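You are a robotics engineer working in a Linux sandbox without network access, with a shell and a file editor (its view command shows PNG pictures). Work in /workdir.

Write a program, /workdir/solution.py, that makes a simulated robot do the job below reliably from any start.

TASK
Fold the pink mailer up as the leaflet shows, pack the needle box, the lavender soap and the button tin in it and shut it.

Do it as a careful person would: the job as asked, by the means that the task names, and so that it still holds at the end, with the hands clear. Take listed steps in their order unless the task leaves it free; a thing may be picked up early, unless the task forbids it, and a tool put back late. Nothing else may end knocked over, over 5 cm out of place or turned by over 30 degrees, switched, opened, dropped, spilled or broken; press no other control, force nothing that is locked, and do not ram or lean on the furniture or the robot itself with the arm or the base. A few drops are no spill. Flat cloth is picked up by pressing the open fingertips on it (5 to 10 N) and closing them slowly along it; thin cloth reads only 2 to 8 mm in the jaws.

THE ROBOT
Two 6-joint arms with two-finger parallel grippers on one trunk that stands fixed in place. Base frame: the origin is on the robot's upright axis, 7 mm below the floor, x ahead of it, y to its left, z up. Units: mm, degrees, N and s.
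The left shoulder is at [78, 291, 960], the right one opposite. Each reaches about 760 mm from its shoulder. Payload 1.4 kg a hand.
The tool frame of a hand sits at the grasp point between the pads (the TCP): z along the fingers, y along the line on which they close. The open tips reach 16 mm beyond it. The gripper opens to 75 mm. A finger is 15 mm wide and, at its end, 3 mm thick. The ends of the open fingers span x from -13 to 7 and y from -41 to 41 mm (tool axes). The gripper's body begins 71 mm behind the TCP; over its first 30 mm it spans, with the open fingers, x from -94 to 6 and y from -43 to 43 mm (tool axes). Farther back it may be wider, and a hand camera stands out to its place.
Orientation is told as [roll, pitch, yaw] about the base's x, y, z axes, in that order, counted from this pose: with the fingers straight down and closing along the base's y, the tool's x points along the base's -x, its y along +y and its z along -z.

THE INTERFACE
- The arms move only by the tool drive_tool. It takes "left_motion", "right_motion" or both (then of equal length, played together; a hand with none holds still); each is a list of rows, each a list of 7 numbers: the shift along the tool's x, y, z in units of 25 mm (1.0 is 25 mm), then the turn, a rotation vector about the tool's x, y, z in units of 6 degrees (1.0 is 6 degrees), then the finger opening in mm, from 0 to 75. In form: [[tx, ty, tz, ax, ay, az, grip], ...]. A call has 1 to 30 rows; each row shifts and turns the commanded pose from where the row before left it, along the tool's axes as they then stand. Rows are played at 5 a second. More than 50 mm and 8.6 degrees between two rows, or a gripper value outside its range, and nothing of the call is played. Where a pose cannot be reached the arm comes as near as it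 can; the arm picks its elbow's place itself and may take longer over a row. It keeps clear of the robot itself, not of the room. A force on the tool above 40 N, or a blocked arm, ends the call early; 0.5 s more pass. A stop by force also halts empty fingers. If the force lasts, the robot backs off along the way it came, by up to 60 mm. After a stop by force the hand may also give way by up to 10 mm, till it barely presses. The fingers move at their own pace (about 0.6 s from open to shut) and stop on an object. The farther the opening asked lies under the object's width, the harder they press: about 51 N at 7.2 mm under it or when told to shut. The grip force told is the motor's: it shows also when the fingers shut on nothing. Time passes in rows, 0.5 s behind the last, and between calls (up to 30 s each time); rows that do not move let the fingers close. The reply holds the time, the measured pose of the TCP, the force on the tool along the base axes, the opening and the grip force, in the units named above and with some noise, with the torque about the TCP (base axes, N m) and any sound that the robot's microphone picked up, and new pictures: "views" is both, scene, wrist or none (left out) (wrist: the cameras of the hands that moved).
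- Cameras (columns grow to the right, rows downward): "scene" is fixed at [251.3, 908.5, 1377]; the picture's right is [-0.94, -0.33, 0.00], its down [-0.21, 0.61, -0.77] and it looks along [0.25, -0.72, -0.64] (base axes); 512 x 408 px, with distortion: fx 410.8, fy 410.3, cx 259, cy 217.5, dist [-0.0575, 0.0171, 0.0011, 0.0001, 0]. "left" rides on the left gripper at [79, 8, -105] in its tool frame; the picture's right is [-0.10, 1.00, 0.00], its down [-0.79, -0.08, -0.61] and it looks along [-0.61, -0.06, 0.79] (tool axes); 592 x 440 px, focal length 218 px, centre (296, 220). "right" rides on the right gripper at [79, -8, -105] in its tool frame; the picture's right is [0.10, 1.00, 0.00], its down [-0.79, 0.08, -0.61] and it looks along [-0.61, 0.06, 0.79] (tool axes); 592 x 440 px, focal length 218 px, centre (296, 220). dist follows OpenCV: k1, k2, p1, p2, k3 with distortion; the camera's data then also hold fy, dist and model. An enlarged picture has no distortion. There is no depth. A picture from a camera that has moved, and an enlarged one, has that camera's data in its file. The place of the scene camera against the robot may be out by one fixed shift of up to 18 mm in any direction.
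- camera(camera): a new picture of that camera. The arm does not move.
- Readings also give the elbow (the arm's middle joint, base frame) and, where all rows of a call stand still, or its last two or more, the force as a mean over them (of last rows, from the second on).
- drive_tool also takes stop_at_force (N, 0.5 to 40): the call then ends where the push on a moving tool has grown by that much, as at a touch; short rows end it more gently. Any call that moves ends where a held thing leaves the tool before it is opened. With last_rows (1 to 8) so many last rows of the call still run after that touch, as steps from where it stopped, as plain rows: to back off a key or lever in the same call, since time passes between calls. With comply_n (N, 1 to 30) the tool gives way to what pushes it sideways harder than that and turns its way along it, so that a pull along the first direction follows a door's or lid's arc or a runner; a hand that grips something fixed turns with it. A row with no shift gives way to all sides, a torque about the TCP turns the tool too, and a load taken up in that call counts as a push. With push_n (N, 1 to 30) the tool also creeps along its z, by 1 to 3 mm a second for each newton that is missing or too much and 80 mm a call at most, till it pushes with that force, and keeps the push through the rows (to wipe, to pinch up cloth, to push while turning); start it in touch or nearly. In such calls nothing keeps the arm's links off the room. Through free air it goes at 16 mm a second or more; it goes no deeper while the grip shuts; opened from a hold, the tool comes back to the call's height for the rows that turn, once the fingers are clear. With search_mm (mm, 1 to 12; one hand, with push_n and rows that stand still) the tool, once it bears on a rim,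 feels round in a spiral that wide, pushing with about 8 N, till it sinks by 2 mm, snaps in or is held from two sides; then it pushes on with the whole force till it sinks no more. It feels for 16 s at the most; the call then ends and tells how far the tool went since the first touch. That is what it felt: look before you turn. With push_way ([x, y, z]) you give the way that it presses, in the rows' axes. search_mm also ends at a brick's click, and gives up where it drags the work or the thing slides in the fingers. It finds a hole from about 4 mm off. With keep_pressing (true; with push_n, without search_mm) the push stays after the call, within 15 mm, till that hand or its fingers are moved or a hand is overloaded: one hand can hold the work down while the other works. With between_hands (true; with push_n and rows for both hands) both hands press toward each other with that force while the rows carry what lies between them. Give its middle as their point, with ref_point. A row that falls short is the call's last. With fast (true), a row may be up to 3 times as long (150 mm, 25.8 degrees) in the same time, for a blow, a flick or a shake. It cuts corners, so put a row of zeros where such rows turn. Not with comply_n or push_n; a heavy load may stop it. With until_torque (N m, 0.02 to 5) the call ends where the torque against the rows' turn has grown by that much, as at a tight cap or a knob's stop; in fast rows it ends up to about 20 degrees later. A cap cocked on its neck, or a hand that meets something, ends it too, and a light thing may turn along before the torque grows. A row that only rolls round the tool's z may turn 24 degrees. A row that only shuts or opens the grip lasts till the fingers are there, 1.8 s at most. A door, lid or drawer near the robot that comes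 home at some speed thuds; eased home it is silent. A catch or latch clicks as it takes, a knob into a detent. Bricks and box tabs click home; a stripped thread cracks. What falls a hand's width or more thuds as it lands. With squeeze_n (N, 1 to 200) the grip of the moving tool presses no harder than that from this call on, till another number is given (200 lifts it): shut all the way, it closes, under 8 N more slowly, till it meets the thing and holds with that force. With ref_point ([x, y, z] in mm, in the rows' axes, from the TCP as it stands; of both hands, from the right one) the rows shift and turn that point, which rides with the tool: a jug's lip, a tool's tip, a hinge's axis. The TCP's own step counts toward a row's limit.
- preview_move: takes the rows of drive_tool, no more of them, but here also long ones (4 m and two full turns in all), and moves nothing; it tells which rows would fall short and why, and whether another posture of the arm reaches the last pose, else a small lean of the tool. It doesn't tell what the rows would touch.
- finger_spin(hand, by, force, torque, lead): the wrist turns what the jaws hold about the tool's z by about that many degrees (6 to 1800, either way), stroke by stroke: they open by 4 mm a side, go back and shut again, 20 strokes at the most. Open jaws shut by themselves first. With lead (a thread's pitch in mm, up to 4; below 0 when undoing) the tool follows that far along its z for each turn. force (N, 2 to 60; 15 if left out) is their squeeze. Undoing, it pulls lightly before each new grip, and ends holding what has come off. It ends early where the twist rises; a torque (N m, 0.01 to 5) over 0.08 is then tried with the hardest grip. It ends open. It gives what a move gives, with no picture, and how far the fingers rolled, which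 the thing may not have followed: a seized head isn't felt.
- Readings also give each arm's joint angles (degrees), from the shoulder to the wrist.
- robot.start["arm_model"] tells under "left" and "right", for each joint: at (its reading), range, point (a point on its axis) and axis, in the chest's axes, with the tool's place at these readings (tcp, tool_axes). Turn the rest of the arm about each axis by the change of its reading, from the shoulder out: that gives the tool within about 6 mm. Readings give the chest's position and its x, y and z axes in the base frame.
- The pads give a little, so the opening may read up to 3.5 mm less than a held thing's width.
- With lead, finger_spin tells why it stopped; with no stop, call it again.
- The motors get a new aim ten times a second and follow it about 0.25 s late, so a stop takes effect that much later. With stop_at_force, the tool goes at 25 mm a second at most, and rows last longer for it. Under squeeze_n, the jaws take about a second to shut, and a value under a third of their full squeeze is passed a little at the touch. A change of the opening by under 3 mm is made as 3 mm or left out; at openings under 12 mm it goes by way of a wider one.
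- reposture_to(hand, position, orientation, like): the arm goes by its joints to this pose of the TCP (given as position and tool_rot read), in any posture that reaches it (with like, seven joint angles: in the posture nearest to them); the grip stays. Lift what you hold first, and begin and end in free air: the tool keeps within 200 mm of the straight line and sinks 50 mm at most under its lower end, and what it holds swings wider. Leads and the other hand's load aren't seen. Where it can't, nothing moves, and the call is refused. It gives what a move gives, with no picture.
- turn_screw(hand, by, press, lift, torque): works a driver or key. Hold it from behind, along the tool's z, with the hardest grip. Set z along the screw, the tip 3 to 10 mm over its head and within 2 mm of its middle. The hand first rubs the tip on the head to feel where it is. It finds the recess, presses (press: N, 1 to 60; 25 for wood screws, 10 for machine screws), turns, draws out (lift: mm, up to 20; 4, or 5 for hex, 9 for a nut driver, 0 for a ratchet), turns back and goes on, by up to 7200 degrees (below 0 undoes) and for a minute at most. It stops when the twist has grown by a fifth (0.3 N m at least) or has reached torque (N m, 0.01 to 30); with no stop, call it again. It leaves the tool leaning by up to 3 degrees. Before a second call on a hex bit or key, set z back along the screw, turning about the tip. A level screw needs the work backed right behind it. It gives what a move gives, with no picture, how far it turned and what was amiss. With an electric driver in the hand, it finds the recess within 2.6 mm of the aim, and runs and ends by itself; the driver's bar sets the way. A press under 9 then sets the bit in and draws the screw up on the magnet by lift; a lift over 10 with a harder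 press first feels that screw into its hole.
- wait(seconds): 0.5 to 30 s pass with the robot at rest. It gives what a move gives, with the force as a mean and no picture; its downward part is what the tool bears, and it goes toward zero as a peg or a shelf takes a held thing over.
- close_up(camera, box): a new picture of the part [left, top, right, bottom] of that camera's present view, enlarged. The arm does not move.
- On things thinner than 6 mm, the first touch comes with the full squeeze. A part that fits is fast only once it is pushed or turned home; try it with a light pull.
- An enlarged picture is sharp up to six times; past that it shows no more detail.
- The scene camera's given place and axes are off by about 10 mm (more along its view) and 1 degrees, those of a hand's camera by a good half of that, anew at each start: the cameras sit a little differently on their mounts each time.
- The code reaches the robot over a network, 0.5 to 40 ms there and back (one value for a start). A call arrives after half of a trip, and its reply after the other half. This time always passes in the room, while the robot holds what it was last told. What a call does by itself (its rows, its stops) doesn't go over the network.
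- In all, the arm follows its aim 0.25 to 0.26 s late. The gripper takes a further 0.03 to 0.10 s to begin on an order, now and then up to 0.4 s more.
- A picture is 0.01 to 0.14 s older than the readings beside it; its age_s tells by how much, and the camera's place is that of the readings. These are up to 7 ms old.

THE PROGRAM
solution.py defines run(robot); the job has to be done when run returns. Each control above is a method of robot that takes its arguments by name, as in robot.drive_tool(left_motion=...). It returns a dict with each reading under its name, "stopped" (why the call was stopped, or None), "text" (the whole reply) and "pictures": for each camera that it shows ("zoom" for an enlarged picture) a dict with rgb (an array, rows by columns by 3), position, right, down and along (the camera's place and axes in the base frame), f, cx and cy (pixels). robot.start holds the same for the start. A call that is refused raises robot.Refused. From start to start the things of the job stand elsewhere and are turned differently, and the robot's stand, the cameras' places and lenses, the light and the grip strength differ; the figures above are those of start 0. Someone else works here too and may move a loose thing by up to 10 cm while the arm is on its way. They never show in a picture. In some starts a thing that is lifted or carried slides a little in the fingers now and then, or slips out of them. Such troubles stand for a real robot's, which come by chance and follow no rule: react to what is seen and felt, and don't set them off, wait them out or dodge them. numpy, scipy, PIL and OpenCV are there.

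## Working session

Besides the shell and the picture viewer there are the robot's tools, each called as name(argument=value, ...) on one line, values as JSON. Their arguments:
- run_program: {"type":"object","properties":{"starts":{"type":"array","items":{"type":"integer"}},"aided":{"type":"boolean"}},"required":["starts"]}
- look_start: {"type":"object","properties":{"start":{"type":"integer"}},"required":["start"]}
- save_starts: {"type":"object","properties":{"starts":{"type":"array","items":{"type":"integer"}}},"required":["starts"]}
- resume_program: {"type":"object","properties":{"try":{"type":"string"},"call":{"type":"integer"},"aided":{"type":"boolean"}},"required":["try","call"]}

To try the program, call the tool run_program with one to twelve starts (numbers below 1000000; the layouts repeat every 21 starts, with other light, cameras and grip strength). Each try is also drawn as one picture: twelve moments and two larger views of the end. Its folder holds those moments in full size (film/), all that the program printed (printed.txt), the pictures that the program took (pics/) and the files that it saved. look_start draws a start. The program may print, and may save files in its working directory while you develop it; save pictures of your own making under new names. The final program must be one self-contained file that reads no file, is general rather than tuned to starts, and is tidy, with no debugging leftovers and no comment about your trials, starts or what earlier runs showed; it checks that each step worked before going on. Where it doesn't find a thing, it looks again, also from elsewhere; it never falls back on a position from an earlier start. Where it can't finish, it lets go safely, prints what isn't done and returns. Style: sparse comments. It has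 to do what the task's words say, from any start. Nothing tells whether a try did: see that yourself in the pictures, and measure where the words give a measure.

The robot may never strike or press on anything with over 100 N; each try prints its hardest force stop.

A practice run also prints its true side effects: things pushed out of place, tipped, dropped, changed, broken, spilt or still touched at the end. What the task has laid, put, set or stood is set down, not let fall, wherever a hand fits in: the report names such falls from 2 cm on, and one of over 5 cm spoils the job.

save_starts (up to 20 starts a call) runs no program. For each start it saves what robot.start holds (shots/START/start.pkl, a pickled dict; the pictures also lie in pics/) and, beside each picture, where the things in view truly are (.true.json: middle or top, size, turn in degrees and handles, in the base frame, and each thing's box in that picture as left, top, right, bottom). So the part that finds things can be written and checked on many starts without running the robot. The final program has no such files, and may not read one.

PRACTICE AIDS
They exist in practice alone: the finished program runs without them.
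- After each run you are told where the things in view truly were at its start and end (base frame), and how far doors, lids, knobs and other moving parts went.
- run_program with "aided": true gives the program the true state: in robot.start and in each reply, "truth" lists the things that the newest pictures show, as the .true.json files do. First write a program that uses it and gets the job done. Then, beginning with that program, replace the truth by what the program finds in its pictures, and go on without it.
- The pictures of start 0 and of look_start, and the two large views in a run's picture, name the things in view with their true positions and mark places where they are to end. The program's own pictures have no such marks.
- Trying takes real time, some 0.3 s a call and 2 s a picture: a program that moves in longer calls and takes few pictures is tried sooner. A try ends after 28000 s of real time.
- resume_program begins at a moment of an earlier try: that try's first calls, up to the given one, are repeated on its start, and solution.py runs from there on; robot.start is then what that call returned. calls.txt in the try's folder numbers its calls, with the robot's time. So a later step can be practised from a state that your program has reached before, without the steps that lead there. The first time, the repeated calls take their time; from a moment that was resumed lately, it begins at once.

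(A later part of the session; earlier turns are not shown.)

```bash
cd /workdir && cat > exp/sheet.py <<'E'
import sys,cv2,numpy as np,glob
sys.path.insert(0,'/workdir')
from solution import things_to_pack,is_pink
def T(im):
    r,g,b=np.moveaxis(np.log(cv2.GaussianBlur(im[...,::-1].astype(np.float32),(0,0),.8)+4),2,0);return r+b-2*g,r-b,r
num=lambda f:int(f.split('/')[-1].split('_')[0])
ims=[]
for d in sorted(glob.glob('runs/144_start*')):
    Z=sorted(glob.glob(d+'/pics/*_zoom.png'),key=num)
    F=[f for f in glob.glob(d+'/pics/*.png') if num(Z[-7])-3<num(f) and 'zoom' not in f and 'scene' not in f]
    def score(f):
        t=T(cv2.imread(f));p=cv2.morphologyEx(is_pink(np.dstack(t)).astype(np.uint8),cv2.MORPH_OPEN,np.ones((7,7)));p=cv2.morphologyEx(p,cv2.MORPH_CLOSE,np.ones((91,91)))>0
        return min((th.colour(*t)&p).sum() for th in things_to_pack())
    for f in max(F,key=score),Z[-1]:
        im=cv2.resize(cv2.imread(f),(320,250));cv2.putText(im,f'{d[-3:]} #{num(f)}',(5,20),0,.6,(0,0,255),2);ims.append(im)
cv2.imwrite('v/a.png',np.vstack([np.hstack(ims[i:i+6]) for i in range(0,len(ims),6)]))
E
OMP_NUM_THREADS=1 python3 exp/sheet.py; cmp solution.py runs/144_start251/solution.py && echo same; grep -n "open(\|pickle\|truth\|DEBUG\|^import\|^from\|print(" solution.py; grep -n "#" solution.py | grep -v "# -----" | head -40; for s in 232 242 244 245; do grep -n -i "stop" runs/144_start$s/calls.txt | head -3 | cut -c1-200; done
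```

```text
same
6:import collections
7:import contextlib
8:import functools
9:import itertools
10:import re
12:import cv2
13:import numpy as np
14:from scipy import ndimage
15:from scipy.spatial import distance
16:from scipy.spatial.transform import Rotation
2419:        print('The mailer is folded, packed and shut.')
2421:        print(f'Stopped: {trouble}. Not done:', ', '.join(job.undone()) if job else 'the whole job')
407:        self.state = np.array(state, float)  # x, y, z, yaw, roll about the lower edge of the floor, the creases
544:    # The lid's wings and tuck come down along the walls: the things keep well off these, the tin on the other two.
568:        self.tones = np.dstack([red + blue - 2 * green, red - blue, red])  # pinkness, warmth, brightness
1057:BALL_GROUPS = [24, 48, 62, 66, 68, 74]  # finger, finger, palm, camera, wrist, forearm, upper arm
1604:EASY, HARD = 28, 60  # costs of plans
1946:SQUARE = vec(400, 20, -85)  # a pose in which most steps are in easy reach
1947:TRUNK = 168  # how far ahead the trunk overhangs the table
2025:        if self.mailer['front'] < 38:  # the fingers have passed over the wall, so it is flatter than it looks
```

View /workdir/v/a.png

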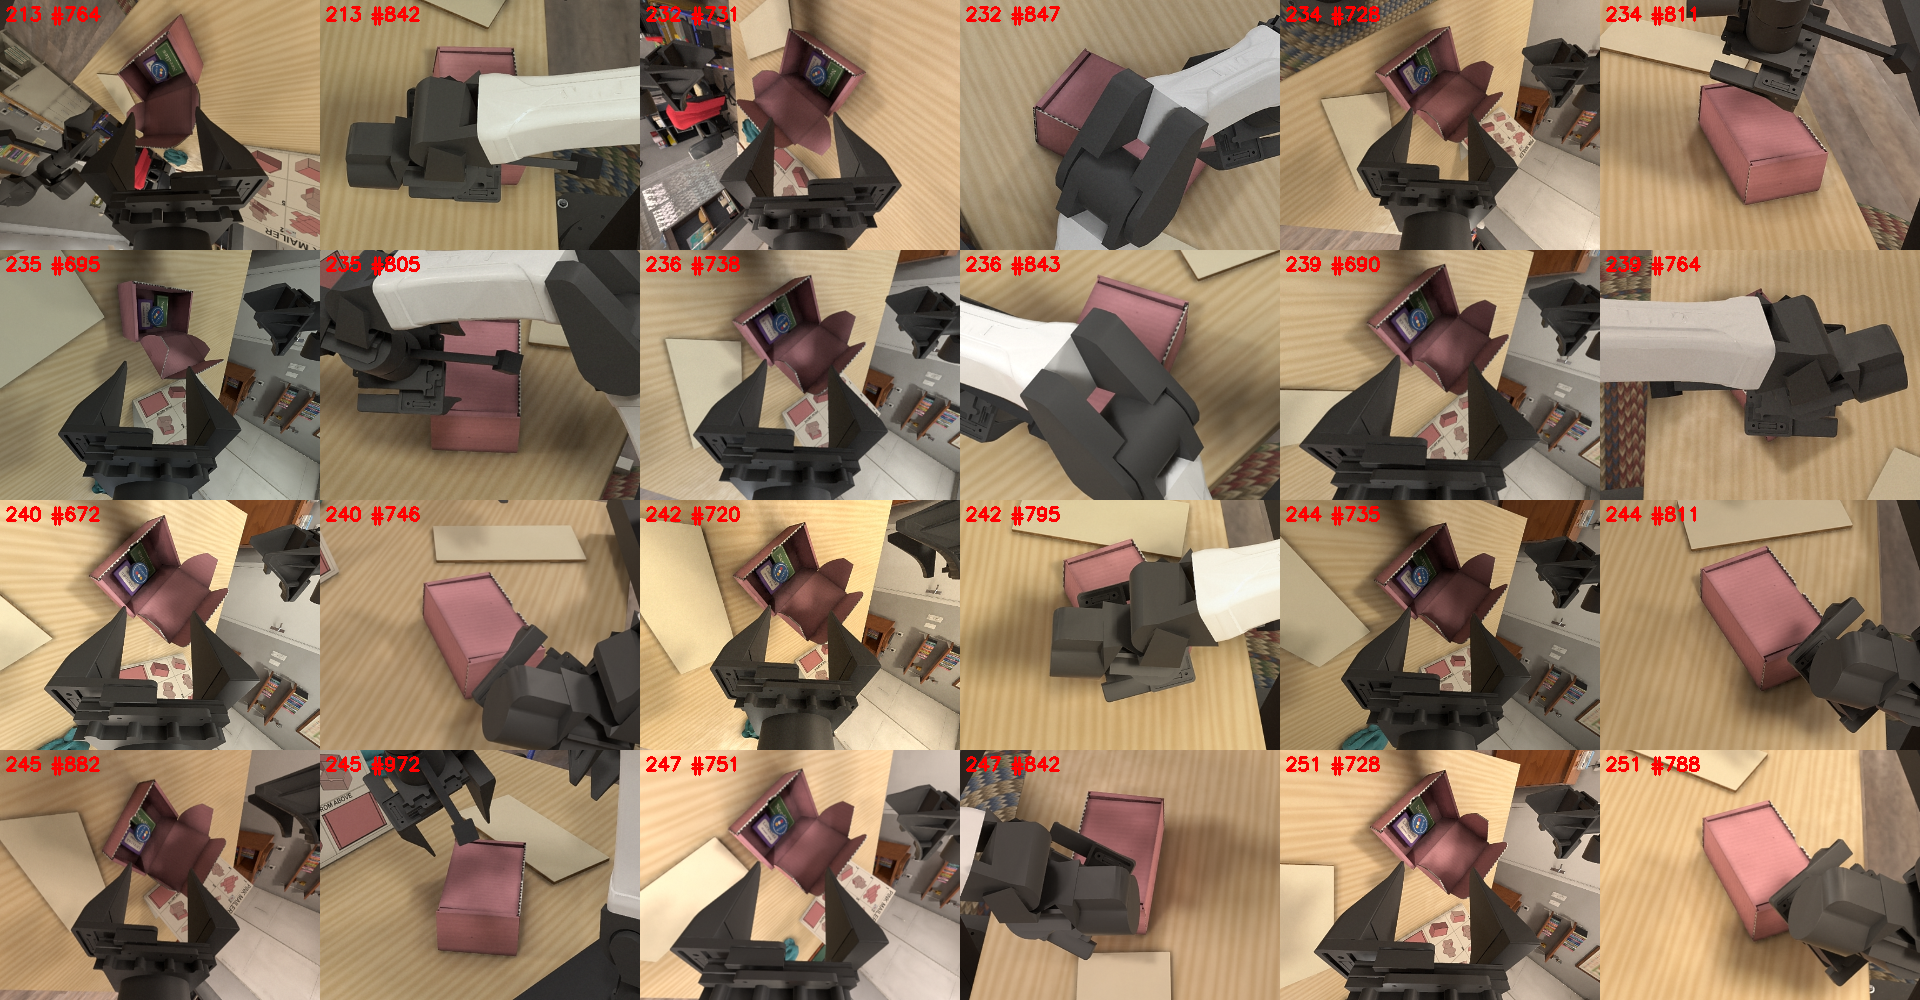

